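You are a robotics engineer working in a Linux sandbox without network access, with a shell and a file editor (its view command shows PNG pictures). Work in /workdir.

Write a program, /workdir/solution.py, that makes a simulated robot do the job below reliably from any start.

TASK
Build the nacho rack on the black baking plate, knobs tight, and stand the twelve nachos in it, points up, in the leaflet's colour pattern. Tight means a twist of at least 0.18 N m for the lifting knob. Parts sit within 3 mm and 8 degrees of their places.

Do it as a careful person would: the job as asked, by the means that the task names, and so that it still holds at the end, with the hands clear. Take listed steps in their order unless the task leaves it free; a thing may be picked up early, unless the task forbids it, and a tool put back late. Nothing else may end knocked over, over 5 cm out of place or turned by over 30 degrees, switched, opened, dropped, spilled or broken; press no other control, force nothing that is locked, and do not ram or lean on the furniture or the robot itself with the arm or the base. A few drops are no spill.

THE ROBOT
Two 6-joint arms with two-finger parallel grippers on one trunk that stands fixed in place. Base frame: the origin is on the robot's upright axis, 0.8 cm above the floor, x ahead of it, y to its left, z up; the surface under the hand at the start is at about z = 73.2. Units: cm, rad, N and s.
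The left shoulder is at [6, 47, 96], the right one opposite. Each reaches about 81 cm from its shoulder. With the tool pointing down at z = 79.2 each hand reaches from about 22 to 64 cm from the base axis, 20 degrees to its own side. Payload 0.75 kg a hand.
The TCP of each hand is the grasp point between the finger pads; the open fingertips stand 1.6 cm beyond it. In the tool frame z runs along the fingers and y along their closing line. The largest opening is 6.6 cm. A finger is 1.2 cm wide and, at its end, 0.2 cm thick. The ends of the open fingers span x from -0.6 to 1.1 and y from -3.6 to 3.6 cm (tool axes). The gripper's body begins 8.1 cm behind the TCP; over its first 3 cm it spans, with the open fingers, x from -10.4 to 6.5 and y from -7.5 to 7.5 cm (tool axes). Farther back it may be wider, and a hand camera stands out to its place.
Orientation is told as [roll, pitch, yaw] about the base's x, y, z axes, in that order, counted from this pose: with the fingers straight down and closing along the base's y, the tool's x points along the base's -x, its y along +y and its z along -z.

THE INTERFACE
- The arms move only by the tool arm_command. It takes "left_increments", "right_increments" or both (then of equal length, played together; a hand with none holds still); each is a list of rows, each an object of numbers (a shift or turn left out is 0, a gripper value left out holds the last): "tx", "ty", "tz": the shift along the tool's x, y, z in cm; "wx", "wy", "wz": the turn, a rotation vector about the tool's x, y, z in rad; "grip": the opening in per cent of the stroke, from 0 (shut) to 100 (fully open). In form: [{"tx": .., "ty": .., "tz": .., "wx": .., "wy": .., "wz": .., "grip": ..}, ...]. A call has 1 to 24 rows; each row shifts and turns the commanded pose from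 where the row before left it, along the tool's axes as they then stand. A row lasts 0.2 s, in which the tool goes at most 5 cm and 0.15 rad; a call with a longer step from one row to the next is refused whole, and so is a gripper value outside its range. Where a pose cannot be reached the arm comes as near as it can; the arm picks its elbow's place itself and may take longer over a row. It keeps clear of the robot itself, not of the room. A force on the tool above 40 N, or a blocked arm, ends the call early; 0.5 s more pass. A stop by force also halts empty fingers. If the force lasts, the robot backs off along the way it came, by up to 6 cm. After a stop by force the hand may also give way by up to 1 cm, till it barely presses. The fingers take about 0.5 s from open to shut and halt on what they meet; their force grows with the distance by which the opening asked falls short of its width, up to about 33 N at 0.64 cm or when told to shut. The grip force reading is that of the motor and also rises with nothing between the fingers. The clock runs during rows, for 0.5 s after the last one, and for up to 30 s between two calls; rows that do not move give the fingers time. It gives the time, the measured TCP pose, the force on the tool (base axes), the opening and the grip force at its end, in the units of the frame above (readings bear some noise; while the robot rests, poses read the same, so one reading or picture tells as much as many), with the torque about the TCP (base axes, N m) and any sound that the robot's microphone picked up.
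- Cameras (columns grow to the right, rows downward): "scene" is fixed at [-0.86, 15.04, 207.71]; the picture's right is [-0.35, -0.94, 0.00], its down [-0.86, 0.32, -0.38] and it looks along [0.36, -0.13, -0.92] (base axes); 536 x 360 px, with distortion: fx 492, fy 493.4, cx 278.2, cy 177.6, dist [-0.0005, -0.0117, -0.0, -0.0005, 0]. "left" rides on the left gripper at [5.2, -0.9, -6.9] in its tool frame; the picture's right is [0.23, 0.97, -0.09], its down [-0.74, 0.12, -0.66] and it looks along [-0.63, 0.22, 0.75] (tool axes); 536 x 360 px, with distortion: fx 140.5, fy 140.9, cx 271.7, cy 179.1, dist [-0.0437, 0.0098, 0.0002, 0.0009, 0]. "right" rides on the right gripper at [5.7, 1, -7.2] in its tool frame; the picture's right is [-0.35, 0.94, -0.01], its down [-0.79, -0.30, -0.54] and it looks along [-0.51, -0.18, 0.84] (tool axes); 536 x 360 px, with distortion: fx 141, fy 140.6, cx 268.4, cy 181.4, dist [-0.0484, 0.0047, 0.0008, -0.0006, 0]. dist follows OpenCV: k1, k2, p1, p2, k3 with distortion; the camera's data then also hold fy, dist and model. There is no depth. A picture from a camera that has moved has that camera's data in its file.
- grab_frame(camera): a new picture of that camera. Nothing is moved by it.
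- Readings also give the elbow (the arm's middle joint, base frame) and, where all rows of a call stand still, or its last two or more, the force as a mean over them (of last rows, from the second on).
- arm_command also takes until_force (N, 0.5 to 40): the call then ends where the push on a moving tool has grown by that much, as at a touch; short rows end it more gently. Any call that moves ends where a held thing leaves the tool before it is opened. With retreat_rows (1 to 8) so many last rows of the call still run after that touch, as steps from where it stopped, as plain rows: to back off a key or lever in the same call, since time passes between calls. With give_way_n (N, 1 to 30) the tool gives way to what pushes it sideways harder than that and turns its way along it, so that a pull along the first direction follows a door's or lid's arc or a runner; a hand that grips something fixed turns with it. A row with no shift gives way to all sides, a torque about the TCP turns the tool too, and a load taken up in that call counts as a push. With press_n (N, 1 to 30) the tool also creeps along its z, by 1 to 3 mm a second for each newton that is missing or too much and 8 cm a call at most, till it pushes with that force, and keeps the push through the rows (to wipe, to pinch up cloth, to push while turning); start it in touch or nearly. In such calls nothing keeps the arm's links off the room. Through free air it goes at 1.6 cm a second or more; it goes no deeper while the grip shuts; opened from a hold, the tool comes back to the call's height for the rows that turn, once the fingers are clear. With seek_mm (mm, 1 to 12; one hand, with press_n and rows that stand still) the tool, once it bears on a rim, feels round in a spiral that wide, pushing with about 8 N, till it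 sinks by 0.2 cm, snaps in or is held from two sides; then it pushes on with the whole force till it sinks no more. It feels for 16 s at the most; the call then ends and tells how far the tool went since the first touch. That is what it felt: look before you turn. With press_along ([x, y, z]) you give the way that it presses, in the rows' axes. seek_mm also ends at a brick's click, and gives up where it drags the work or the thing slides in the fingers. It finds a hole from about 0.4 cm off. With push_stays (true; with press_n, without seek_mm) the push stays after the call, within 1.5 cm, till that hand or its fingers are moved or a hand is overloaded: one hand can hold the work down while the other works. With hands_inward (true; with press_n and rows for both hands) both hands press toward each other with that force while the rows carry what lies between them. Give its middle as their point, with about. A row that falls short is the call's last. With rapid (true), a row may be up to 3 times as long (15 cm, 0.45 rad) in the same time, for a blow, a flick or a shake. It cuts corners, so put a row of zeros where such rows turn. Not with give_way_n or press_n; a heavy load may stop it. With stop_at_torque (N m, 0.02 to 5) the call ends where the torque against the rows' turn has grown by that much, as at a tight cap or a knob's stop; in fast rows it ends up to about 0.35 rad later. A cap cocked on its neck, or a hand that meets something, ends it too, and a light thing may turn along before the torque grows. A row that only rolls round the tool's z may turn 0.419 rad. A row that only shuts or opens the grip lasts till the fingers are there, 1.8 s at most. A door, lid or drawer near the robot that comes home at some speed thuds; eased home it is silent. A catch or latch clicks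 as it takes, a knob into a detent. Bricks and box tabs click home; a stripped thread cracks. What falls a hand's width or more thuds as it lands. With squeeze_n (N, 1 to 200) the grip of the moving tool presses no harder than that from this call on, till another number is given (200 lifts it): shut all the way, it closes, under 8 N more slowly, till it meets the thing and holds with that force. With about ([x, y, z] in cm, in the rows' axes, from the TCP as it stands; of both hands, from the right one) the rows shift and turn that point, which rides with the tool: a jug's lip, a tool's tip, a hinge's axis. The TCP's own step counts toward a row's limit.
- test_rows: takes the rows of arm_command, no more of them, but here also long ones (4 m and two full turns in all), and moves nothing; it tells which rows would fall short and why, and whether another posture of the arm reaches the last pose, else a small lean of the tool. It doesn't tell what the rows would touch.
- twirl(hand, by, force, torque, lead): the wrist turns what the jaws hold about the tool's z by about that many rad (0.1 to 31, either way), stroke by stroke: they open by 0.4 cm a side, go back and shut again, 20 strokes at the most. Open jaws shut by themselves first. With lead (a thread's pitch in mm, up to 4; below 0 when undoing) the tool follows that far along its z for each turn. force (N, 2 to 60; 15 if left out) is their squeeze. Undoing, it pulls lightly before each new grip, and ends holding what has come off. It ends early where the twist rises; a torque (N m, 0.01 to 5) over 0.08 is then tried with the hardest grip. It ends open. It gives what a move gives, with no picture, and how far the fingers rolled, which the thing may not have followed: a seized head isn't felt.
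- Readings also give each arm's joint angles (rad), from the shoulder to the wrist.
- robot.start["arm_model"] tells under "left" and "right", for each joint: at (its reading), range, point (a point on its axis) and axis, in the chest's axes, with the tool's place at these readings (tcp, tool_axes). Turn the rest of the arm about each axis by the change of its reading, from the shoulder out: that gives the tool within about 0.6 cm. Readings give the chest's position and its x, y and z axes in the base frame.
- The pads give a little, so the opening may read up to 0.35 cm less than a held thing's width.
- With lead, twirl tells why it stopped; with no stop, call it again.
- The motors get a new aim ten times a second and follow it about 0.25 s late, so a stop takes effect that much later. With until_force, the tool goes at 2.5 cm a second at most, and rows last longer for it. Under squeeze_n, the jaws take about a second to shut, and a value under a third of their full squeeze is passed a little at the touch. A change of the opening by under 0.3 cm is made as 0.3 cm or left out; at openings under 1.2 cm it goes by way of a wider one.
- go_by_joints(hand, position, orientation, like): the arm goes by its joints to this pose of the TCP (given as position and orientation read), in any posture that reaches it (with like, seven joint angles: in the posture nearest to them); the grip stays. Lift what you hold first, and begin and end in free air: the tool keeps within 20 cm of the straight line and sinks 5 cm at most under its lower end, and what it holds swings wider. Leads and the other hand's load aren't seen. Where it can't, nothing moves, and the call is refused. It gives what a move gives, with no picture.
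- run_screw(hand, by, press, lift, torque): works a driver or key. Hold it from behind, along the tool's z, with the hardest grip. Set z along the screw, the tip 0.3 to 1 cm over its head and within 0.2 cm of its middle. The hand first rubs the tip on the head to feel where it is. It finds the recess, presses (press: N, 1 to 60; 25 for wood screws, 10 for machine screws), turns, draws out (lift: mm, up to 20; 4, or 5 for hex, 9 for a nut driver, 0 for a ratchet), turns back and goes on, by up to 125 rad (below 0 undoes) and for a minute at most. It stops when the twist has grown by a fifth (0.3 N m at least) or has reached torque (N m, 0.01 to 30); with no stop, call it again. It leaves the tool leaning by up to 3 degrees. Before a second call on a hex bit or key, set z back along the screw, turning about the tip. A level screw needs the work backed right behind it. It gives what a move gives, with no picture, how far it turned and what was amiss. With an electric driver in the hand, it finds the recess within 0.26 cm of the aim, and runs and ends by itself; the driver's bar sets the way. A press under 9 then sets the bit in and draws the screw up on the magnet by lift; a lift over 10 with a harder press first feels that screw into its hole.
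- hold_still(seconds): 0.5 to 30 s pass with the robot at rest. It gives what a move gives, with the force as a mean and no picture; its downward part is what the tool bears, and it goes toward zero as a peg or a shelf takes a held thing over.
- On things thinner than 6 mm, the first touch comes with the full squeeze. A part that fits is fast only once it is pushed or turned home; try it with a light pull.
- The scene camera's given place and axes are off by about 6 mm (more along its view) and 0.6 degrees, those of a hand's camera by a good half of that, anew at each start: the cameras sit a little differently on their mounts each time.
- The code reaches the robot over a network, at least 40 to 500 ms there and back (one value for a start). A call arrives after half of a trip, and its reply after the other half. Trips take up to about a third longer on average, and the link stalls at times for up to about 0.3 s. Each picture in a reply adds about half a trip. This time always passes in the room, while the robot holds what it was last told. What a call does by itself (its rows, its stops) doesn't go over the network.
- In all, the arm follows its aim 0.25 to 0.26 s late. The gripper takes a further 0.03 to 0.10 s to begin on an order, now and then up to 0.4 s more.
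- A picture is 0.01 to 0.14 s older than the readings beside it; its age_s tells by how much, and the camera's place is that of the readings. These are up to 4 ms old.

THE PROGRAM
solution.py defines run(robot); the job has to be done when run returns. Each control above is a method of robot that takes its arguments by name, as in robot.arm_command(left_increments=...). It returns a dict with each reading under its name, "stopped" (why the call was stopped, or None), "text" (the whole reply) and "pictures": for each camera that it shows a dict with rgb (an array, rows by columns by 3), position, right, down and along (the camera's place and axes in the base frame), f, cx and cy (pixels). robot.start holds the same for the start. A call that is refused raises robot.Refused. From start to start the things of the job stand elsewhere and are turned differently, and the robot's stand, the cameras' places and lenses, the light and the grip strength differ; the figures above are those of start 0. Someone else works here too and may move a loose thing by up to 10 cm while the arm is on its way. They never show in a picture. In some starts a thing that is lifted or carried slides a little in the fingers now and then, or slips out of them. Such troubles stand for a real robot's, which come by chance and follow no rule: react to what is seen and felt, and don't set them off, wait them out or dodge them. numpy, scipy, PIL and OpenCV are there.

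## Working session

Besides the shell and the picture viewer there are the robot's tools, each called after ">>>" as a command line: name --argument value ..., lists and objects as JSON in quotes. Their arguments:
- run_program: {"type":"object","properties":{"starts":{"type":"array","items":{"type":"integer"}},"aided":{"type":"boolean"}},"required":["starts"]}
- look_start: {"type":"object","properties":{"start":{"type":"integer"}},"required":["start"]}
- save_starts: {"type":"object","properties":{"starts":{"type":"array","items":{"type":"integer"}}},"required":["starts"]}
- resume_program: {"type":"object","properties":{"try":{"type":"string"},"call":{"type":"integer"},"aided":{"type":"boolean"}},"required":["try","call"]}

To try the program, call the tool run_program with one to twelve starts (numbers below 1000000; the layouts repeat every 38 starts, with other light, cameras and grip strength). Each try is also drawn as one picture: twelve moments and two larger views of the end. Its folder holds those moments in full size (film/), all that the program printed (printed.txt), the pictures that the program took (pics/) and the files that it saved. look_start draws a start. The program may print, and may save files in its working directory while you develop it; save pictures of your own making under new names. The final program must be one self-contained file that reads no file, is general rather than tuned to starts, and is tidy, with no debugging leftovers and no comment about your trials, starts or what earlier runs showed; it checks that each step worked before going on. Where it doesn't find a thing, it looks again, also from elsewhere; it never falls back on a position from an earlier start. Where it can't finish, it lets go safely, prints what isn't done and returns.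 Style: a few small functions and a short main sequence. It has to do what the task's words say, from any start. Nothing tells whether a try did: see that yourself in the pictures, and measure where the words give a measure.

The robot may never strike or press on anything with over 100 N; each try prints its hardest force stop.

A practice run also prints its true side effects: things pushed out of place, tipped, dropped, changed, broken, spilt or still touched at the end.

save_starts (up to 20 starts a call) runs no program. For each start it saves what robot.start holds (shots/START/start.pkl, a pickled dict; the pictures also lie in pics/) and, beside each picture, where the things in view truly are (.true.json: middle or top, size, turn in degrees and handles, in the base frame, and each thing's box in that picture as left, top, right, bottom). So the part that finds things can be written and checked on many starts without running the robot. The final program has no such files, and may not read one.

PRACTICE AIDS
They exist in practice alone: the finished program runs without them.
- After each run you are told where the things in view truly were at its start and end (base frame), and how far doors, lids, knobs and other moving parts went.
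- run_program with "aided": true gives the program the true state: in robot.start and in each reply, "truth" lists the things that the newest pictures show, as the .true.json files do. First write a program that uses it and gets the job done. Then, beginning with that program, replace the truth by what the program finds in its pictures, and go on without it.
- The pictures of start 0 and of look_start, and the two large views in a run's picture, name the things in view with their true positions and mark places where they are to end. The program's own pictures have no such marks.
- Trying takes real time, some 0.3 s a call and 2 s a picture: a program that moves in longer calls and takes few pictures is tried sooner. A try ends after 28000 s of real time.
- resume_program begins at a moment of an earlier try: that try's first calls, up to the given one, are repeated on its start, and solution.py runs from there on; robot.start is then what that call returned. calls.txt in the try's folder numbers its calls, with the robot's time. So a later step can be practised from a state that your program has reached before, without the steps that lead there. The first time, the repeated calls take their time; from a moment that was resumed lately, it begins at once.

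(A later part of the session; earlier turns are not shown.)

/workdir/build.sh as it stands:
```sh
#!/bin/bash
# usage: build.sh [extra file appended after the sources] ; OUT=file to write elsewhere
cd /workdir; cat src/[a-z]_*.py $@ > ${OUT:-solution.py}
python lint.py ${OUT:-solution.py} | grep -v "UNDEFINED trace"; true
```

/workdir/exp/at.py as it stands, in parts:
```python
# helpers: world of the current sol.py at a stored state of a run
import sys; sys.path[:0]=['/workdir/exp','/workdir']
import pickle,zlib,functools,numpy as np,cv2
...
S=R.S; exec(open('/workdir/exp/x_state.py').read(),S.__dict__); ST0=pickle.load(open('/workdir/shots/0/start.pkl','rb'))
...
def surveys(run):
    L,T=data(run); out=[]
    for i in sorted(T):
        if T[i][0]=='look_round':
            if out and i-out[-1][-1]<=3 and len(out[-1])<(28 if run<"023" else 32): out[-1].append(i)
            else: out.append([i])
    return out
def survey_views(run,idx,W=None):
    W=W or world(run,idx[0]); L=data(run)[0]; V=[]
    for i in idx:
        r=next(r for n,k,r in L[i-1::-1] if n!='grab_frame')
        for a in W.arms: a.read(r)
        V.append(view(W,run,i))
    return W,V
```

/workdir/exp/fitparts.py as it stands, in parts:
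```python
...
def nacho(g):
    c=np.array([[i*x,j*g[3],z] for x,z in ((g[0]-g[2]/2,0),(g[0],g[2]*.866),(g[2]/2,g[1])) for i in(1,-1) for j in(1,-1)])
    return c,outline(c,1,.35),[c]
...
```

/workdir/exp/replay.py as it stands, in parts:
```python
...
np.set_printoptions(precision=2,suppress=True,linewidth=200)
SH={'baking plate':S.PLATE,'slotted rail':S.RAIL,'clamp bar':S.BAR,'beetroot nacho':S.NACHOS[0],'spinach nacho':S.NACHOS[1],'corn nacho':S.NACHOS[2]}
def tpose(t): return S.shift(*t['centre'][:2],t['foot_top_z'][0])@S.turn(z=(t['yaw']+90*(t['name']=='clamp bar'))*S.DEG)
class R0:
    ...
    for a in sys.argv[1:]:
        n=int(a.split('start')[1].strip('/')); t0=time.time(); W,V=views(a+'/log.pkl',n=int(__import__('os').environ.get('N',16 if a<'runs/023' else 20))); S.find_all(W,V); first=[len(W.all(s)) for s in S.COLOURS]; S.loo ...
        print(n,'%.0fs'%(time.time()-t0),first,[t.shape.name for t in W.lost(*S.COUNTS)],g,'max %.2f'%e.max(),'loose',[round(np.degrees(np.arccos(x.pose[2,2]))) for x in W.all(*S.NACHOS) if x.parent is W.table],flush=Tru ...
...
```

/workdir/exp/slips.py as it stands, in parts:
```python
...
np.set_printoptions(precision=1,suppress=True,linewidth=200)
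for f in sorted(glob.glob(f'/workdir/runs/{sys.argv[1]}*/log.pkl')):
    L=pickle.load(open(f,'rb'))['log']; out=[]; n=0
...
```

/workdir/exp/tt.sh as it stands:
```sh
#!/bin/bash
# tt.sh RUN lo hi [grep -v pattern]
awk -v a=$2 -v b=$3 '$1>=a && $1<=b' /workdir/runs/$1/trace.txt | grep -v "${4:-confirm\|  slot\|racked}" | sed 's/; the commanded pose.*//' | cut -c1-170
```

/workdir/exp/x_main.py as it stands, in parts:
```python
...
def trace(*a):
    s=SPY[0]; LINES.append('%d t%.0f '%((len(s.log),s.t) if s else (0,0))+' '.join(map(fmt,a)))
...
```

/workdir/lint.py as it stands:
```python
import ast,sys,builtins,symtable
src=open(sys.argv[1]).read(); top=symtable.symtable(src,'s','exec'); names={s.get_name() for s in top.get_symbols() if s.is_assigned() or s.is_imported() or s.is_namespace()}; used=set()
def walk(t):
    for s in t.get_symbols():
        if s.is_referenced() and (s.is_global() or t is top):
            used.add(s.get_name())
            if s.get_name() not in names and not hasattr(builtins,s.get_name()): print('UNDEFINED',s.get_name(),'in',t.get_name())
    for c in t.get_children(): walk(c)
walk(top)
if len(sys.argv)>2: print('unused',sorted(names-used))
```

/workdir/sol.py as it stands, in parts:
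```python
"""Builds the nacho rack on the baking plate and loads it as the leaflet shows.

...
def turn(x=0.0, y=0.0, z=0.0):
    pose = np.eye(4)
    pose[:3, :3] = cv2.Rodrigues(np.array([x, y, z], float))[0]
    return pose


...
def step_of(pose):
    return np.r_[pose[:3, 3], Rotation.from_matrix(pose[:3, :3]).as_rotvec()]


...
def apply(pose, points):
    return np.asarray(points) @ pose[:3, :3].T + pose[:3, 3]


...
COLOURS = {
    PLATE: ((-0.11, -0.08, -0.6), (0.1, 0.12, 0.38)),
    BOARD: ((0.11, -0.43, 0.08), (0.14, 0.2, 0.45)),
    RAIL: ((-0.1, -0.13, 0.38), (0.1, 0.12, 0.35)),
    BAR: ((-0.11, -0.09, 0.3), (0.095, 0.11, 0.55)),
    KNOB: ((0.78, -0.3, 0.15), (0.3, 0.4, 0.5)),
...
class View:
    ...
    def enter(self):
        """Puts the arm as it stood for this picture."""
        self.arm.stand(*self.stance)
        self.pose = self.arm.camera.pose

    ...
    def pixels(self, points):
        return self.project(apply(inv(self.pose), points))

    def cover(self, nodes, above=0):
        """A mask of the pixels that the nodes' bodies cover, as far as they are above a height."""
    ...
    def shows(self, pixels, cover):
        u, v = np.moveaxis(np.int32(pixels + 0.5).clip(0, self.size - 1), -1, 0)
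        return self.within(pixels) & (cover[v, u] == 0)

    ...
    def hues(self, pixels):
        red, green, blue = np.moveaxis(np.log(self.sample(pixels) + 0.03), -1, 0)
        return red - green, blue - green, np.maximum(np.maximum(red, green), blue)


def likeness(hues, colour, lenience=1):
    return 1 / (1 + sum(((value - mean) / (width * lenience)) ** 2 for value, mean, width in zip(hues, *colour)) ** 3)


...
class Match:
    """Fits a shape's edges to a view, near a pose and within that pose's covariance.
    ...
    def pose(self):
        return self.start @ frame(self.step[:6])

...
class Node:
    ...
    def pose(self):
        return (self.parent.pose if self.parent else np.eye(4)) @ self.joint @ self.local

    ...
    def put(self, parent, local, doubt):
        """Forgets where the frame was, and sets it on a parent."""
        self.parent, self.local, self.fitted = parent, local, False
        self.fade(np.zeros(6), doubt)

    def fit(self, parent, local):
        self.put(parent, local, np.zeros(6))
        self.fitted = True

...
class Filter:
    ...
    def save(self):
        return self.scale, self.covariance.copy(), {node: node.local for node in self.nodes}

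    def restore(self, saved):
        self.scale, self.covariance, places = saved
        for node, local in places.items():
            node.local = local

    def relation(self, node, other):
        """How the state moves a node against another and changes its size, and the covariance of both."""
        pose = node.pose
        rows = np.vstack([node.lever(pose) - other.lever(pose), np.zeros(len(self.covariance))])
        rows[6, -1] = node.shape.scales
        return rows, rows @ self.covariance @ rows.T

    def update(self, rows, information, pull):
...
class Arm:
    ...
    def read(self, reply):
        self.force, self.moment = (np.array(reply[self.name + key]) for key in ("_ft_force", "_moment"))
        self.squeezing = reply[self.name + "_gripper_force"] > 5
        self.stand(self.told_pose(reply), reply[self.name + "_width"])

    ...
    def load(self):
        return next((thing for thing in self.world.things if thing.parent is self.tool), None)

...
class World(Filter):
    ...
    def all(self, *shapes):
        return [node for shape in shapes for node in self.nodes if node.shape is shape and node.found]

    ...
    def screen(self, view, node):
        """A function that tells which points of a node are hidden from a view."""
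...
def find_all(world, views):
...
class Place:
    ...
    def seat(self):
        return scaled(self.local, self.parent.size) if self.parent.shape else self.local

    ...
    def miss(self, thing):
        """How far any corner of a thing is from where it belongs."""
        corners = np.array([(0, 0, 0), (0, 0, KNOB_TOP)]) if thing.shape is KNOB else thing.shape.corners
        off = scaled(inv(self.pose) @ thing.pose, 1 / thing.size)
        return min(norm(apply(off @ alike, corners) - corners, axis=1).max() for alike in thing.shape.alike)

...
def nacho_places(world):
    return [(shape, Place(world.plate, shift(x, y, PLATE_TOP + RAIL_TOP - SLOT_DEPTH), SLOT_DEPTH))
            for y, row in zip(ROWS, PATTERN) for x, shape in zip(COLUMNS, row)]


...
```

```bash
cd /workdir && cat > exp/chk.py <<'E'
# chk.py NNN : end state of aided runs from the truth of the last 46 calls; plus troubles
import sys,pickle,glob,numpy as np,re
PAT='RGYYRGGRYYGR'; COL={'beetroot nacho':'R','spinach nacho':'G','corn nacho':'Y'}
for d in sorted(glob.glob(f'/workdir/runs/{sys.argv[1]}*'),key=lambda d:int(d.split('start')[1])):
    try: L=pickle.load(open(d+'/log.pkl','rb'))['log']
    except Exception as e: print(d,e); continue
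    T=[]
    for n,k,r in L[:-47:-1]:
        for t in r.get('truth') or []:
            if not any(u['name']==t['name'] and np.linalg.norm(np.subtract(u['centre'],t['centre']))<1.5 for u in T): T.append(t)
    s=d.split('/')[-1]+' '+' '.join(open(d+'/printed.txt').read().strip().split('\n')[-2:])[:90]
    P=[t for t in T if t['name']=='baking plate']
    N=[t for t in T if t['name'] in COL and P and np.linalg.norm(np.subtract(t['centre'],P[0]['centre']))<12]
    if len(N)>2:
        p=P[0]; k=p['size'][0]/23; a=np.radians(p['yaw']); a=a if np.sin(a)<0 else a+np.pi
        X=np.array([np.subtract(t['centre'],p['centre'])[:2] for t in N])@np.array([[np.cos(a),-np.sin(a)],[np.sin(a),np.cos(a)]])
        c=np.round(X[:,0]/5.9/k).astype(int); r=np.round((5.7-X[:,1]/k)/3.8).astype(int); G=np.c_[c*5.9,5.7-3.8*r]*k; E=X-G; t=G[:,::-1]*[-1,1]; E-=t*(t*E).sum()/(t*t).sum()
        ok=sum(0<=i<4 and PAT[3*i+j+1]==COL[n['name']] for i,j,n in zip(r,c,N)); z=np.array([n['foot_top_z'][0] for n in N])-p['foot_top_z'][0]-1.4*k
        s+=' | nachos %d/%d off %.2f %.2f z %.1f..%.1f tilt %s'%(ok,len(N),*abs(E).max(0),z.min(),z.max(),sorted(n['tilt'] for n in N)[-3:])
    print(s)
    tr=[re.sub(r' t\d+ TROUBLE','',l.strip())[:60] for l in open(d+'/trace.txt') if 'TROUBLE' in l or 'Traceback' in l]
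    nf=sum('FOUND' in l for l in open(d+'/trace.txt'))
    print('     finds',nf,'; '.join(tr[:6]),'...%d'%len(tr) if len(tr)>6 else '')
E
python exp/chk.py 024
```

```text
024_start0 The rack is built and loaded. calls 1002 t 1386 cpu 55 | nachos 10/10 off 0.29 0.14 z -0.1..-0.1 tilt [90, 90, 90]
     finds 3 445 the knob is not where it was 
024_start5 The rack is built and loaded. calls 1139 t 1442 cpu 99 | nachos 9/9 off 0.13 0.18 z -0.1..-0.1 tilt [90, 90, 90]
     finds 5 280 the rail is not where it was; 965 the red nacho does not go into its place 
024_start7 Not done: a red nacho is not in its place calls 1573 t 2356 cpu 131 | nachos 9/9 off 0.23 0.07 z -0.1..-0.1 tilt [90, 90, 90]
     finds 15 831 no red nacho can be brought to its place; 955 no red nacho can be brought to its place; 1003 no red nacho can be brought to its place; 1049 no red nacho can be brought to its place; 1095 no red nacho can be brought to its place; 1141 no red nacho can be brought to its place ...15
024_start11 The rack is built and loaded. calls 973 t 1614 cpu 60 | nachos 9/9 off 0.16 0.15 z -0.0..-0.0 tilt [90, 90, 90]
     finds 3 87 the rail is not where it was 
024_start21 The rack is built and loaded. calls 1248 t 1608 cpu 84 | nachos 10/10 off 0.17 0.16 z -0.1..-0.1 tilt [90, 90, 99]
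     finds 5 206 the rail is not where it was 
024_start32 Not done: a rail is not in its place; a bar is not in its place; a bar is not in its place
     finds 17 112 the rail is not where it was; 249 the rail is not where it was; 307 right hand out of reach, approached as far as the arm ca; 368 right hand out of reach, approached as far as the arm ca; 427 right hand out of reach, approached as far as the arm ca; 486 right hand out of reach, approached as far as the arm ca ...15
024_start48 EXC Cap() calls 2082 t 2601 cpu 62
     finds 5 698 a knob does not get tight; 1186 a knob does not get tight; 1666 a knob does not get tight; 1826 the knob is not in the left hand; 2082 t2601 Traceback (most recent call last): 
024_start52 The rack is built and loaded. calls 993 t 1220 cpu 52 | nachos 9/9 off 0.17 0.10 z -0.1..-0.1 tilt [90, 90, 90]
     finds 2  
```

```bash
cd /workdir && python - <<'E'
import pickle,glob,numpy as np
for d in sorted(glob.glob('/workdir/runs/0[12][94]_start*')):
    try: L=pickle.load(open(d+'/log.pkl','rb'))['log']
    except: continue
    seen={}
    for i,(n,k,r) in enumerate(L):
        P=[t for t in r.get('truth') or [] if t['name']=='baking plate']
        if not P or 'left_width' not in r or min(r['left_width'],r['right_width'])<1: continue
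        for t in r['truth']:
            if 'nacho' in t['name'] and abs(t['tilt']-90)>1 and np.linalg.norm(np.subtract(t['centre'],P[0]['centre']))<11:
                seen.setdefault((t['name'][:4],*t['centre'],t['tilt'],t['yaw'],*t['foot_top_z']),[]).append(i+1)
    if seen: print(d.split('/')[-1],[(k,v[0],v[-1]) for k,v in seen.items()][:8])
E
grep "CARRY\|FOUND\|TROUBLE\|STRAY\|SPOT" runs/024_start21/trace.txt | tail -14 | cut -c1-150
```

```text
024_start11 [(('spin', 36.6, 0.7, 78.0, 92, 79.0, 75.2, 80.7), 692, 703)]
024_start21 [(('spin', 30.9, -2.4, 77.5, 81, -92.0, 74.8, 80.1), 1087, 1100), (('beet', 34.6, -2.5, 77.0, 99, 86.0, 74.9, 79.2), 1087, 1176), (('beet', 37.7, -2.7, 77.0, 99, -94.0, 74.9, 79.2), 1198, 1248)]
024_start52 [(('spin', 46.8, -0.2, 77.7, 88, -107.0, 75.3, 80.1), 572, 572)]
749 t999 CARRY red nacho [45.04 -19.91 74.24] to [37.95 -2.87 75.12] right 0.23 [0.00 -0.00 3.23] [-0.00 0.00 -1.00]
780 t1034 CARRY green nacho [45.27 16.00 74.24] to [37.58 -8.57 75.12] left 1.03 [-0.09 0.00 3.42] [0.34 0.00 -0.94]
806 t1064 CARRY green nacho [41.44 15.25 74.24] to [34.74 3.15 75.12] left 0.19 [-0.00 0.00 3.23] [0.00 0.00 -1.00]
844 t1102 CARRY yellow nacho [41.28 -20.68 74.24] to [33.87 -8.36 75.12] right 0.22 [0.00 -0.00 3.23] [-0.00 0.00 -1.00]
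875 t1136 CARRY red nacho [42.78 -27.52 74.24] to [34.35 -2.61 75.12] right 0.24 [0.00 -0.00 3.23] [-0.00 0.00 -1.00]
906 t1168 CARRY green nacho [36.35 21.43 74.24] to [30.62 -2.27 75.12] left 0.18 [-0.00 0.00 3.23] [0.00 0.00 -1.00]
938 t1216 CARRY yellow nacho [44.04 23.01 74.25] to [31.01 3.47 75.13] left 0.20 [-0.00 0.00 3.23] [0.00 0.00 -1.00]
966 t1245 CARRY red nacho [46.62 -26.74 74.25] to [30.14 -8.02 75.13] right 0.24 [0.00 -0.00 3.23] [-0.00 0.00 -1.00]
1050 t1353 FOUND (1 2 4 2 2 4 4 4) 0.98
1050 t1353 CARRY green nacho [37.68 -8.26 74.72] to [37.56 -8.58 75.13] right 0.63 [0.00 -0.00 3.23] [-0.00 0.00 -1.00]
1089 t1397 CARRY green nacho [30.63 -2.76 75.53] to [30.68 -2.32 75.13] right 0.80 [0.00 -0.00 3.23] [-0.00 0.00 -1.00]
1166 t1495 FOUND (1 2 4 2 2 4 4 4) 0.98
1166 t1495 CARRY yellow nacho [33.92 -8.34 75.22] to [34.10 -8.33 75.14] right 2.74 [-0.09 0.00 3.42] [0.34 0.00 -0.94]
1248 t1608 FOUND (1 2 4 2 2 4 4 4) 0.98
```

```bash
cd /workdir && OUT=sol.py ./build.sh && cat > exp/t_lean.py <<'E'
import sys; sys.path[:0]=['/workdir/exp','/workdir']
from at import *
np.set_printoptions(precision=1,suppress=True,linewidth=200)
S.trace=lambda *a:None
def lean_scores(W,V,nacho,place):
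    out=[]
    for lean in (-9,0,9):
        tot=0;w=0
        nacho.put(W.plate,place.seat@S.turn(x=lean*S.DEG),(0.1,0.02,0.12,0,0,0))
        for v in V:
            v.enter()
            if np.linalg.norm(nacho.middle-v.pose[:3,3])<45:
                m=S.Match(v,nacho,2*W.relation(nacho,v.arm.camera)[1],W.screen(v,nacho)); tot+=m.count*m.quality; w+=m.count
        out.append(tot/(w+1))
    return out
def lean_fit(W,V,nacho,place):
    nacho.put(W.plate,place.seat,(0.1,0.02,0.15,6*S.DEG,0,0)); saved=W.save()
    for v in sorted(V,key=lambda v:np.linalg.norm(nacho.middle-v.pose[:3,3]))[:12]:
        v.enter(); rows,sure=W.relation(nacho,v.arm.camera); m=S.Match(v,nacho,2*sure,W.screen(v,nacho))
        if m.count and m.quality>.4: W.update(rows,m.information,m.pull)
    r=S.step_of(np.linalg.inv(place.pose)@nacho.pose)[3]/S.DEG; W.restore(saved); return r
def lean_fill(W,V,nacho,place):
    L=np.array([-13,-9,-4.5,0,4.5,9,13]); pts=np.array([(x*(4.4-z)*.575,0,z) for z in (2.2,2.6,3,3.3,3.6,3.9) for x in(-.7,0,.7)])*nacho.size
    P=np.array([S.apply(place.pose@S.turn(x=l*S.DEG),pts) for l in L]); tot=0; nacho.put(W.plate,place.seat,np.zeros(6))
    for v in V:
        v.enter(); px=v.pixels(P); d=np.linalg.norm(nacho.middle-v.pose[:3,3])
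        if v.shows(px,v.cover(v.arm.fingers)).all(): tot=tot+S.likeness(v.hues(px),S.COLOURS[nacho.shape],1.15).mean(1)*(25/d)**4
    return L[np.argmax(tot)]
for run,ks in (('024_start21',(-3,-2,-1)),('024_start7',(1,2,3)),('024_start0',(-1,)),('024_start5',(-1,)),('024_start11',(-1,)),('024_start52',(-1,))):
  for k in ks:
    idx=surveys(run)[k][:20]; W,V=survey_views(run,idx); S.find_all(W,V); A=[];B=[];C=[]
    for shape,place in S.nacho_places(W):
        n=min(W.all(shape),key=place.miss)
        if place.miss(n)>1.5: continue
        s=lean_scores(W,V,n,place); A.append(100*(max(s[0],s[2])-s[1])); B.append(lean_fit(W,V,n,place)); C.append(lean_fill(W,V,n,place)); n.fit(W.plate,place.seat)
    print(run[4:],idx[-1],'\n  A',np.int32(A),'\n  B',np.int32(np.round(B)),'\n  C',np.int32(C),flush=True)
E
python exp/t_lean.py
```

```text
start21 1049 
  A [ -7 -18 -24 -25 -15 -22   2  -3 -15   1   9  -1] 
  B [4 4 1 2 3 5 4 1 0 6 6 5] 
  C [0 0 0 0 0 0 4 0 0 4 9 0]
start21 1165 
  A [-13 -21 -24 -22 -25 -20   3  16  25   0  23   1] 
  B [ 4  4  1  4  1  6  3 -4 -8  6  6  5] 
  C [ 0  0  0  0  0  4  4 -9 -9  4  4  0]
start21 1247 
  A [ -7  -4 -19 -22  27 -19   1 -11 -21   1  12 -10] 
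  B [ 3  5  1  1 11  2  2  3  3  6  5  5] 
  C [0 0 0 0 9 0 0 0 0 4 4 0]
start7 878 
  A [-13 -18 -12 -10 -26  -8  -5 -18  28 -12 -21] 
  B [ 2  2  2 -5 -2  2  2 -2  7  2  4] 
  C [4 4 4 0 0 0 0 0 9 4 0]
start7 1002 
  A [-12 -11 -13 -20 -24 -13  -7 -27  -7   0 -22] 
  B [ 2  3  1  0 -2  2  1 -1  4  3  3] 
  C [4 4 4 0 0 0 0 0 4 4 0]
start7 1048 
  A [-10 -12 -11 -16 -17 -18  -5 -22  -2 -12 -22] 
  B [ 3  3  1 -3 -3  1  3 -2  4  3  3] 
  C [4 4 4 0 0 0 4 0 4 4 0]
start0 1001 
  A [-16 -25 -10  -2 -15 -17 -17 -25  -9  -5 -14 -21] 
  B [ 2  2  2  2  2  2  2 -2  3 -1 -2  1] 
  C [4 0 4 4 4 4 0 0 0 4 0 4]
start5 1138 
  A [-14 -18  -6  -7 -22 -21  -4 -20 -13  -1 -19 -22] 
  B [ 0  0 -5  4 -1  1  4  0  2  2 -2  1] 
  C [ 4 -4 -4  0  0  0  4  0  4  4  0  0]
start11 972 
  A [-29 -22 -27 -16 -13 -20  -7 -16   9 -26 -23 -12] 
  B [1 0 2 2 2 0 3 4 4 2 4 4] 
  C [0 0 0 4 4 0 4 4 4 0 0 0]
start52 992 
  A [-14 -20 -16  -4 -27 -19 -12 -24 -21 -12 -13 -23] 
  B [2 2 2 3 2 2 4 3 2 1 1 0] 
  C [4 0 4 4 0 0 0 0 0 0 0 0]
```

```bash
cd /workdir && cat > exp/hist.py <<'E'
# hist.py RUN name x y [r]: truth history of a thing near a spot
import pickle,sys,numpy as np
run,name=sys.argv[1:3]; x,y,*r0=map(float,sys.argv[3:]); L=pickle.load(open(f'/workdir/runs/{run}/log.pkl','rb'))['log']; out=[]
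for i,(n,k,r) in enumerate(L):
    for t in r.get('truth') or []:
        if name in t['name'] and np.hypot(t['centre'][0]-x,t['centre'][1]-y)<(r0 or [1.5])[0]:
            key=(*t['centre'],t['tilt'],t['yaw'])
            if out and out[-1][0]==key and i+1-out[-1][2]<60: out[-1][2]=i+1
            else: out.append([key,i+1,i+1])
for o in out[-12:]: print(*o)
E
python exp/hist.py 024_start21 spin 30.7 -2.4; echo; python exp/hist.py 024_start21 spin 37.6 -8.5 | tail -8; echo; python exp/hist.py 024_start7 corn 41.7 -6.5 | tail -5; exp/tt.sh 024_start21 922 938 | cut -c1-130;  exp/tt.sh 024_start7 728 741 | cut -c1-130
```

```text
(30.6, -2.4, 79.5, 90, -94.0) 1106 1106
(30.5, -2.4, 79.4, 90, -94.0) 1107 1107
(30.6, -2.4, 79.0, 90, -94.0) 1108 1108
(30.5, -2.5, 78.6, 90, -94.0) 1109 1109
(30.5, -2.4, 78.3, 90, -94.0) 1110 1110
(30.6, -2.3, 78.3, 90, -94.0) 1111 1111
(30.6, -2.3, 77.9, 90, -94.0) 1112 1112
(30.6, -2.3, 77.6, 90, -94.0) 1113 1113
(30.6, -2.3, 77.3, 90, -94.0) 1114 1115
(30.6, -2.3, 77.0, 90, -94.0) 1116 1176
(30.6, -2.3, 77.0, 89, -94.0) 1177 1177
(30.5, -2.4, 77.0, 90, -94.0) 1178 1244

(37.4, -8.5, 78.5, 89, 86.0) 1082 1082
(37.4, -8.6, 78.1, 90, 86.0) 1083 1083
(37.5, -8.6, 77.9, 90, 85.0) 1084 1084
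(37.6, -8.5, 77.5, 89, 85.0) 1085 1085
(37.6, -8.5, 77.4, 89, 86.0) 1086 1086
(37.6, -8.6, 77.0, 89, 86.0) 1087 1087
(37.6, -8.6, 77.0, 90, 86.0) 1088 1177
(37.5, -8.6, 77.0, 90, 86.0) 1178 1248

(42.2, -5.9, 81.4, 90, 103.0) 724 724
922 t1189   see green nacho (32 0.42 0.66 1.77)
922 t1189   see plate (264 0.27 0.86 2.64)
922 t1189 close 1.87 0.47 [-0.16 0.40 -0.01 -1.13 -0.21 1.07] [-0.40 -1.20 2.40]
923 t1190 close 1.35 0.22 [0.20 -0.08 0.00 -0.91 -0.12 0.30] [0.10 -2.10 1.70]
925 t1191   see green nacho (32 0.42 0.56 0.39)
925 t1191   see plate (236 0.24 0.82 2.82)
925 t1191 close 0.73 0.29 [0.28 0.09 0.00 -0.51 -0.42 0.19] [-1.60 2.90 2.40]
926 t1192 close 0.05 0.37 [0.34 0.13 0.00 -0.35 -0.74 0.26] [-4.00 7.00 1.20]
927 t1193 close 0.06 0.06 [-0.01 0.05 -0.00 -0.42 0.13 0.02] [-2.30 6.30 2.00]
927 t1193 lower 1.14 [-0.01 0.05 -0.00 -0.42 0.13 0.02] [-2.30 6.30 2.00]
928 t1194 lower 1.01 [-0.07 -0.05 0.00 -0.58 0.36 0.02] [-1.50 3.70 0.50]
929 t1194 lower 0.85 [-0.21 -0.14 0.00 -0.74 0.66 0.07] [-0.50 -0.70 1.60]
930 t1195 lower 0.78 [-0.19 -0.11 0.00 -0.34 0.75 -0.28] [-1.30 1.90 3.40]
931 t1196 lower 0.77 [-0.19 -0.11 0.00 -0.34 0.75 -0.28] [-0.10 -0.60 4.70]
932 t1197 lower 0.75 [-0.17 -0.10 0.00 -0.34 0.75 -0.28] [0.70 -0.60 7.50]
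933 t1212 !! stopped in row 3 (left hand): it sank and bears again, or is held from two sides
933 t1212 seek stopped in row 3 (left hand): it sank and bears again, or is held from two sides
934 t1212   see green nacho (16 0.21 0.56 0.31)
934 t1212   see plate (186 0.19 0.86 2.65)
934 t1212 lower 0.08 [0.29 0.05 -0.00 -0.35 0.49 0.03] [2.30 -5.40 3.50]
938 t1216   see green nacho None
938 t1216   see plate (378 0.38 0.83 4.23)
938 t1216 left 0.00 [-0.00 0.00 -0.00 0.00 0.00 -0.00]
938 t1216 CARRY yellow nacho [44.04 23.01 74.25] to [31.01 3.47 75.13] left 0.20 [-0.00 0.00 3.23] [0.00 0.00 -1.00]
728 t1072   see yellow nacho (25 0.32 0.93 0.44)
728 t1072   see plate (231 0.23 0.68 1.97)
728 t1072 close 0.96 0.09 [0.08 -0.02 -0.00 0.43 0.22 0.13] [0.90 1.30 2.20]
729 t1074 close 0.32 0.25 [-0.09 0.23 0.01 1.10 0.70 0.20] [-3.70 -4.00 1.60]
730 t1075 close 0.12 0.12 [-0.01 0.11 0.00 0.86 0.49 0.19] [-1.00 -0.40 1.50]
731 t1076 close 0.12 0.08 [0.01 0.07 0.00 0.81 0.49 0.19] [-1.70 -1.80 0.90]
732 t1077 close 0.05 0.06 [-0.01 0.05 0.00 0.86 0.49 0.19] [-1.70 -2.10 1.90]
732 t1077 lower 1.09 [-0.01 0.05 0.00 0.86 0.49 0.19] [-1.70 -2.10 1.90]
733 t1078 lower 0.70 [-0.12 0.04 0.00 0.99 0.59 0.19] [-4.30 -5.30 2.00]
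734 t1078 lower 0.45 [-0.02 -0.07 -0.00 0.69 0.32 -0.10] [-3.30 -2.40 1.50]
735 t1080 lower 0.12 [0.01 -0.07 -0.00 0.81 0.43 -0.21] [-3.00 -2.80 2.40]
736 t1080 lower 0.08 [0.04 -0.09 -0.00 0.69 0.32 -0.21] [-2.20 -0.80 3.50]
737 t1082 lower 0.02 [0.10 -0.10 -0.00 0.57 0.22 0.07] [-2.00 -0.60 3.00]
741 t1086   see yellow nacho None
741 t1086   see plate (391 0.40 0.72 3.14)
741 t1086 left 0.00 [0.00 -0.00 0.00 0.00 0.00 0.00]
741 t1086 CARRY red nacho [61.00 -23.57 75.27] to [40.47 -1.00 76.11] right 0.76 [0.09 0.00 3.35] [0.17 0.00 -0.98]
```

```bash
cd /workdir && cat > exp/t_lean.py <<'E'
import sys; sys.path[:0]=['/workdir/exp','/workdir']
from at import *
np.set_printoptions(precision=1,suppress=True,linewidth=200)
S.trace=lambda *a:None
def lean_fill(W,V,nacho,place,zs,len_,edge,halo):
    L=np.arange(-14,15); pts=np.array([(x*(4.4-z)*.575,0,z) for z in zs for x in(-.7,0,.7)]+[(x*(5.4-z)*.575,0,z) for z in (3,3.6,4.2,4.8) for x in(-1,1)])*nacho.size
    P=np.array([S.apply(place.pose@S.turn(x=l*S.DEG),pts) for l in L]); tot=0
    for v in V:
        v.enter(); px=v.pixels(P); s=S.apply(np.linalg.inv(place.pose),v.pose[:3,3]); d=np.linalg.norm(s)
        if v.shows(px,v.fc).all():
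            k=S.likeness(v.hues(px),S.COLOURS[nacho.shape],len_); tot=tot+(k[:,:-8].mean(1)-halo*k[:,-8:].mean(1))*(25/d)**4*(1-(s[1]/d)**2)**edge
    return L[np.argmax(tot)]
VAR=[((2.2,2.6,3,3.3,3.6,3.9),1.15,0,0),((2.2,2.6,3,3.3,3.6,3.9),1.15,0,1),((2.2,2.6,3,3.3,3.6,3.9),1.5,0,1),((2.2,2.6,3,3.3,3.6,3.9),1.5,4,.5),((2.2,2.6,3,3.3,3.6,3.9),1.8,0,1)]
R_=[]
for run,ks in (('024_start21',(-3,-2,-1)),('024_start7',(1,2,3)),('024_start0',(-1,)),('024_start5',(-1,)),('024_start11',(-1,)),('024_start52',(-1,))):
  for k in ks:
    idx=surveys(run)[k][:20]; W,V=survey_views(run,idx); S.find_all(W,V); C=[]
    for v in V: v.enter(); v.fc=v.cover(v.arm.fingers)
    for shape,place in S.nacho_places(W):
        n=min(W.all(shape),key=place.miss)
        if place.miss(n)>1.5: continue
        C.append([lean_fill(W,V,n,place,*a) for a in VAR])
    R_+=C; print(run[4:],idx[-1],np.array(C).T[2],flush=True)
R_=np.array(R_); big=abs(R_).mean(1)>5.5
print(R_[big].T); print(R_[~big].mean(0),R_[~big].std(0),R_[~big].min(0),R_[~big].max(0))
E
python exp/t_lean.py
```

```text
start21 1049 [ 0 -2 -1 -1  0  0  2 -2 -2 -4 -3 -2]
start21 1165 [  0  -1   0  -2  -2   1   0 -11 -11  -4  -1  -3]
start21 1247 [ 0 -2 -1 -2  6  0  2 -3 -3 -4 -2 -4]
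start7 878 [ 1  2  0 -2 -1 -2  1 -1  9 -1  0]
start7 1002 [ 0  1  0 -1 -2 -2  0 -1  1 -1  0]
start7 1048 [ 1  1  0 -1 -2 -2 -1 -1  1 -1  0]
start0 1001 [ 0  0  1  1  1  1 -1 -2  0  0 -1  1]
start5 1138 [-1 -4 -2 -1  0 -2  0  0  0 -1 -2 -3]
start11 972 [ 0 -1 -1 -1  0 -2  0 -1 -2 -2 -1 -2]
start52 992 [ 2  3  2  0 -2 -1 -2 -2 -2 -2 -1  1]
[[ -9  -9  10   8]
 [ -9 -10   7   9]
 [-11 -11   6   9]
 [-10 -10  10   9]
 [-11 -11   6   9]]
[ 1.7  0.4 -0.8 -0.  -1.8] [1.8 1.2 1.4 1.5 1.5] [-3 -3 -4 -4 -4] [8 3 3 3 3]
```

```bash
cd /workdir && sed -i 's/out\[-12:\]/out[:40]/' exp/hist.py && python exp/hist.py 024_start21 spin 37.6 -8.5 | awk '$6>790' | head -24 | tr '\n' ' '; grep -B1 "racked" runs/024_start21/trace.txt | grep "^1050" | grep -A1 "green" | grep -v "^--" | cut -c1-110;  exp/tt.sh 024_start21 1056 1088 | cut -c1-130 | grep -v "see plate" | head -32
```

```text
(37.6, -8.4, 80.0, 90, 86.0) 794 794 (37.6, -8.4, 79.9, 90, 86.0) 795 795 (37.5, -8.3, 79.2, 90, 86.0) 796 796 (37.5, -8.4, 78.8, 90, 86.0) 797 798 (37.6, -8.6, 78.5, 90, 86.0) 799 799 (37.6, -8.6, 78.3, 90, 86.0) 800 800 (37.5, -8.5, 78.2, 90, 86.0) 801 801 (37.5, -8.4, 77.0, 91, 86.0) 802 802 (37.6, -8.5, 77.1, 92, 86.0) 803 803 (37.5, -8.5, 77.0, 91, 85.0) 804 804 (37.5, -8.5, 77.0, 90, 85.0) 805 932 (37.5, -8.4, 77.0, 90, 85.0) 933 1061 (37.5, -8.4, 77.1, 85, 87.0) 1062 1062 (37.4, -8.6, 81.2, 85, 88.0) 1063 1063 (37.4, -8.8, 80.9, 90, 86.0) 1064 1065 (37.3, -8.8, 79.7, 90, 86.0) 1066 1066 (37.4, -8.6, 79.2, 90, 85.0) 1067 1068 (37.5, -8.4, 79.1, 90, 85.0) 1069 1069 (37.5, -8.4, 78.7, 90, 86.0) 1070 1070 (37.6, -8.6, 78.7, 89, 85.0) 1071 1071 (37.5, -8.5, 78.6, 89, 85.0) 1072 1073 (37.3, -8.7, 78.4, 90, 85.0) 1074 1074 (37.7, -8.4, 80.5, 89, 85.0) 1075 1076 (37.6, -8.5, 79.9, 89, 85.0) 1077 1077 1050 t1353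   confirm green nacho [41.62 -3.08 77.05] [0.00 0.03 1.00] 0.81 116.70
1050 t1353   racked [-0.00 -0.01 -0.23 1.44 -0.17 -3.23]
1050 t1353   confirm green nacho [37.54 -8.46 76.85] [-0.10 0.06 0.99] 0.81 122.60
1050 t1353   racked [-0.31 0.11 -0.41 3.31 5.61 -1.98]
1050 t1353   confirm green nacho [34.57 3.09 77.27] [0.00 0.07 1.00] 0.76 100.88
1050 t1353   racked [0.13 0.02 -0.00 4.11 -0.04 0.18]
1050 t1353   confirm green nacho [30.41 -2.29 77.57] [0.20 0.08 0.98] 0.87 110.53
1050 t1353   racked [0.45 0.02 0.34 4.83 -11.25 1.54]
1056 t1366   see green nacho (40 0.52 0.80 6.79)
1056 t1366 close 1.85 0.16 [-0.01 -0.07 0.00 0.40 3.06 2.72] [-2.90 -3.90 0.70]
1057 t1367 close 1.32 0.10 [0.00 0.06 0.00 0.67 2.49 1.21] [-2.40 -3.90 1.70]
1058 t1368 close 0.90 0.04 [-0.01 0.02 0.00 0.61 2.14 0.60] [-3.10 -4.50 2.40]
1059 t1368 close 0.39 0.09 [0.07 -0.03 -0.00 0.51 1.75 0.39] [-3.30 -4.60 1.80]
1060 t1369 close 0.21 0.13 [-0.12 0.03 0.00 0.70 1.77 0.18] [-2.10 -3.90 1.20]
1061 t1370 close 0.11 0.17 [-0.16 0.03 0.00 0.69 1.54 -0.36] [-3.70 -5.10 0.40]
1062 t1371 grip 0.13 [0.17 -0.00 0.07 -0.00 1.36 -0.00]
1065 t1375   see green nacho (32 0.42 1.00 1.67)
1065 t1375 close 2.30 0.32 [-0.25 0.18 0.00 1.17 -0.33 -0.25] [-0.20 1.00 2.60]
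1066 t1377 close 1.13 0.36 [-0.31 0.19 0.01 1.45 0.06 -0.21] [-1.60 -1.80 0.80]
1068 t1377   see green nacho (33 0.43 0.85 3.54)
1068 t1377 close 0.53 0.19 [-0.04 0.19 0.00 0.90 -0.43 0.03] [-2.90 -2.90 2.10]
1069 t1379 close 0.39 0.23 [0.22 0.07 0.00 0.35 -0.83 0.05] [-0.40 -1.30 1.60]
1070 t1380 close 0.01 0.24 [0.22 0.07 0.00 0.34 -0.71 -0.22] [-2.40 -1.70 1.30]
1071 t1380 close -0.02 0.10 [0.01 -0.09 -0.00 0.06 -0.25 0.18] [-1.20 -0.20 0.60]
1072 t1381 close -0.03 0.10 [0.08 0.05 0.00 -0.05 -0.24 0.01] [0.00 1.10 1.40]
1073 t1382 close -0.04 0.10 [0.08 0.05 0.00 -0.05 -0.24 0.01] [-0.70 0.40 1.80]
1074 t1383 close -0.29 0.33 [-0.21 0.26 0.00 0.58 0.56 0.00] [-2.90 -4.20 1.90]
1076 t1385   see green nacho (34 0.44 0.95 0.44)
1076 t1385 close 1.79 0.25 [0.19 -0.15 0.00 -0.47 -0.40 0.20] [0.80 0.60 2.30]
1077 t1386 close 1.25 0.07 [0.02 -0.06 0.00 -0.12 0.17 0.12] [0.20 -0.10 0.70]
1079 t1387   see green nacho (34 0.44 0.86 0.42)
1079 t1387 close 0.86 0.04 [0.03 -0.03 -0.00 -0.04 0.05 0.15] [0.80 0.00 2.10]
1080 t1388 close 0.54 0.05 [-0.02 -0.04 -0.00 0.08 0.05 0.14] [0.60 -0.20 1.60]
1081 t1389 close 0.11 0.06 [-0.05 -0.02 0.00 0.13 0.28 -0.08] [0.90 0.10 2.50]
1081 t1389 lower 1.19 [-0.05 -0.02 0.00 0.13 0.28 -0.08] [0.90 0.10 2.50]
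1082 t1390 lower 0.95 [-0.03 0.05 0.00 0.24 0.16 -0.18] [0.20 0.70 1.90]
1083 t1391 lower 0.48 [-0.10 0.09 0.00 0.35 0.39 -0.18] [-0.40 -0.30 3.10]
1084 t1392 lower 0.25 [-0.13 0.01 0.00 0.35 0.40 -0.06] [-3.80 -6.20 6.90]
1085 t1393 lower -0.10 [0.05 -0.08 -0.00 0.12 -0.00 -0.04] [1.00 1.20 1.20]
```

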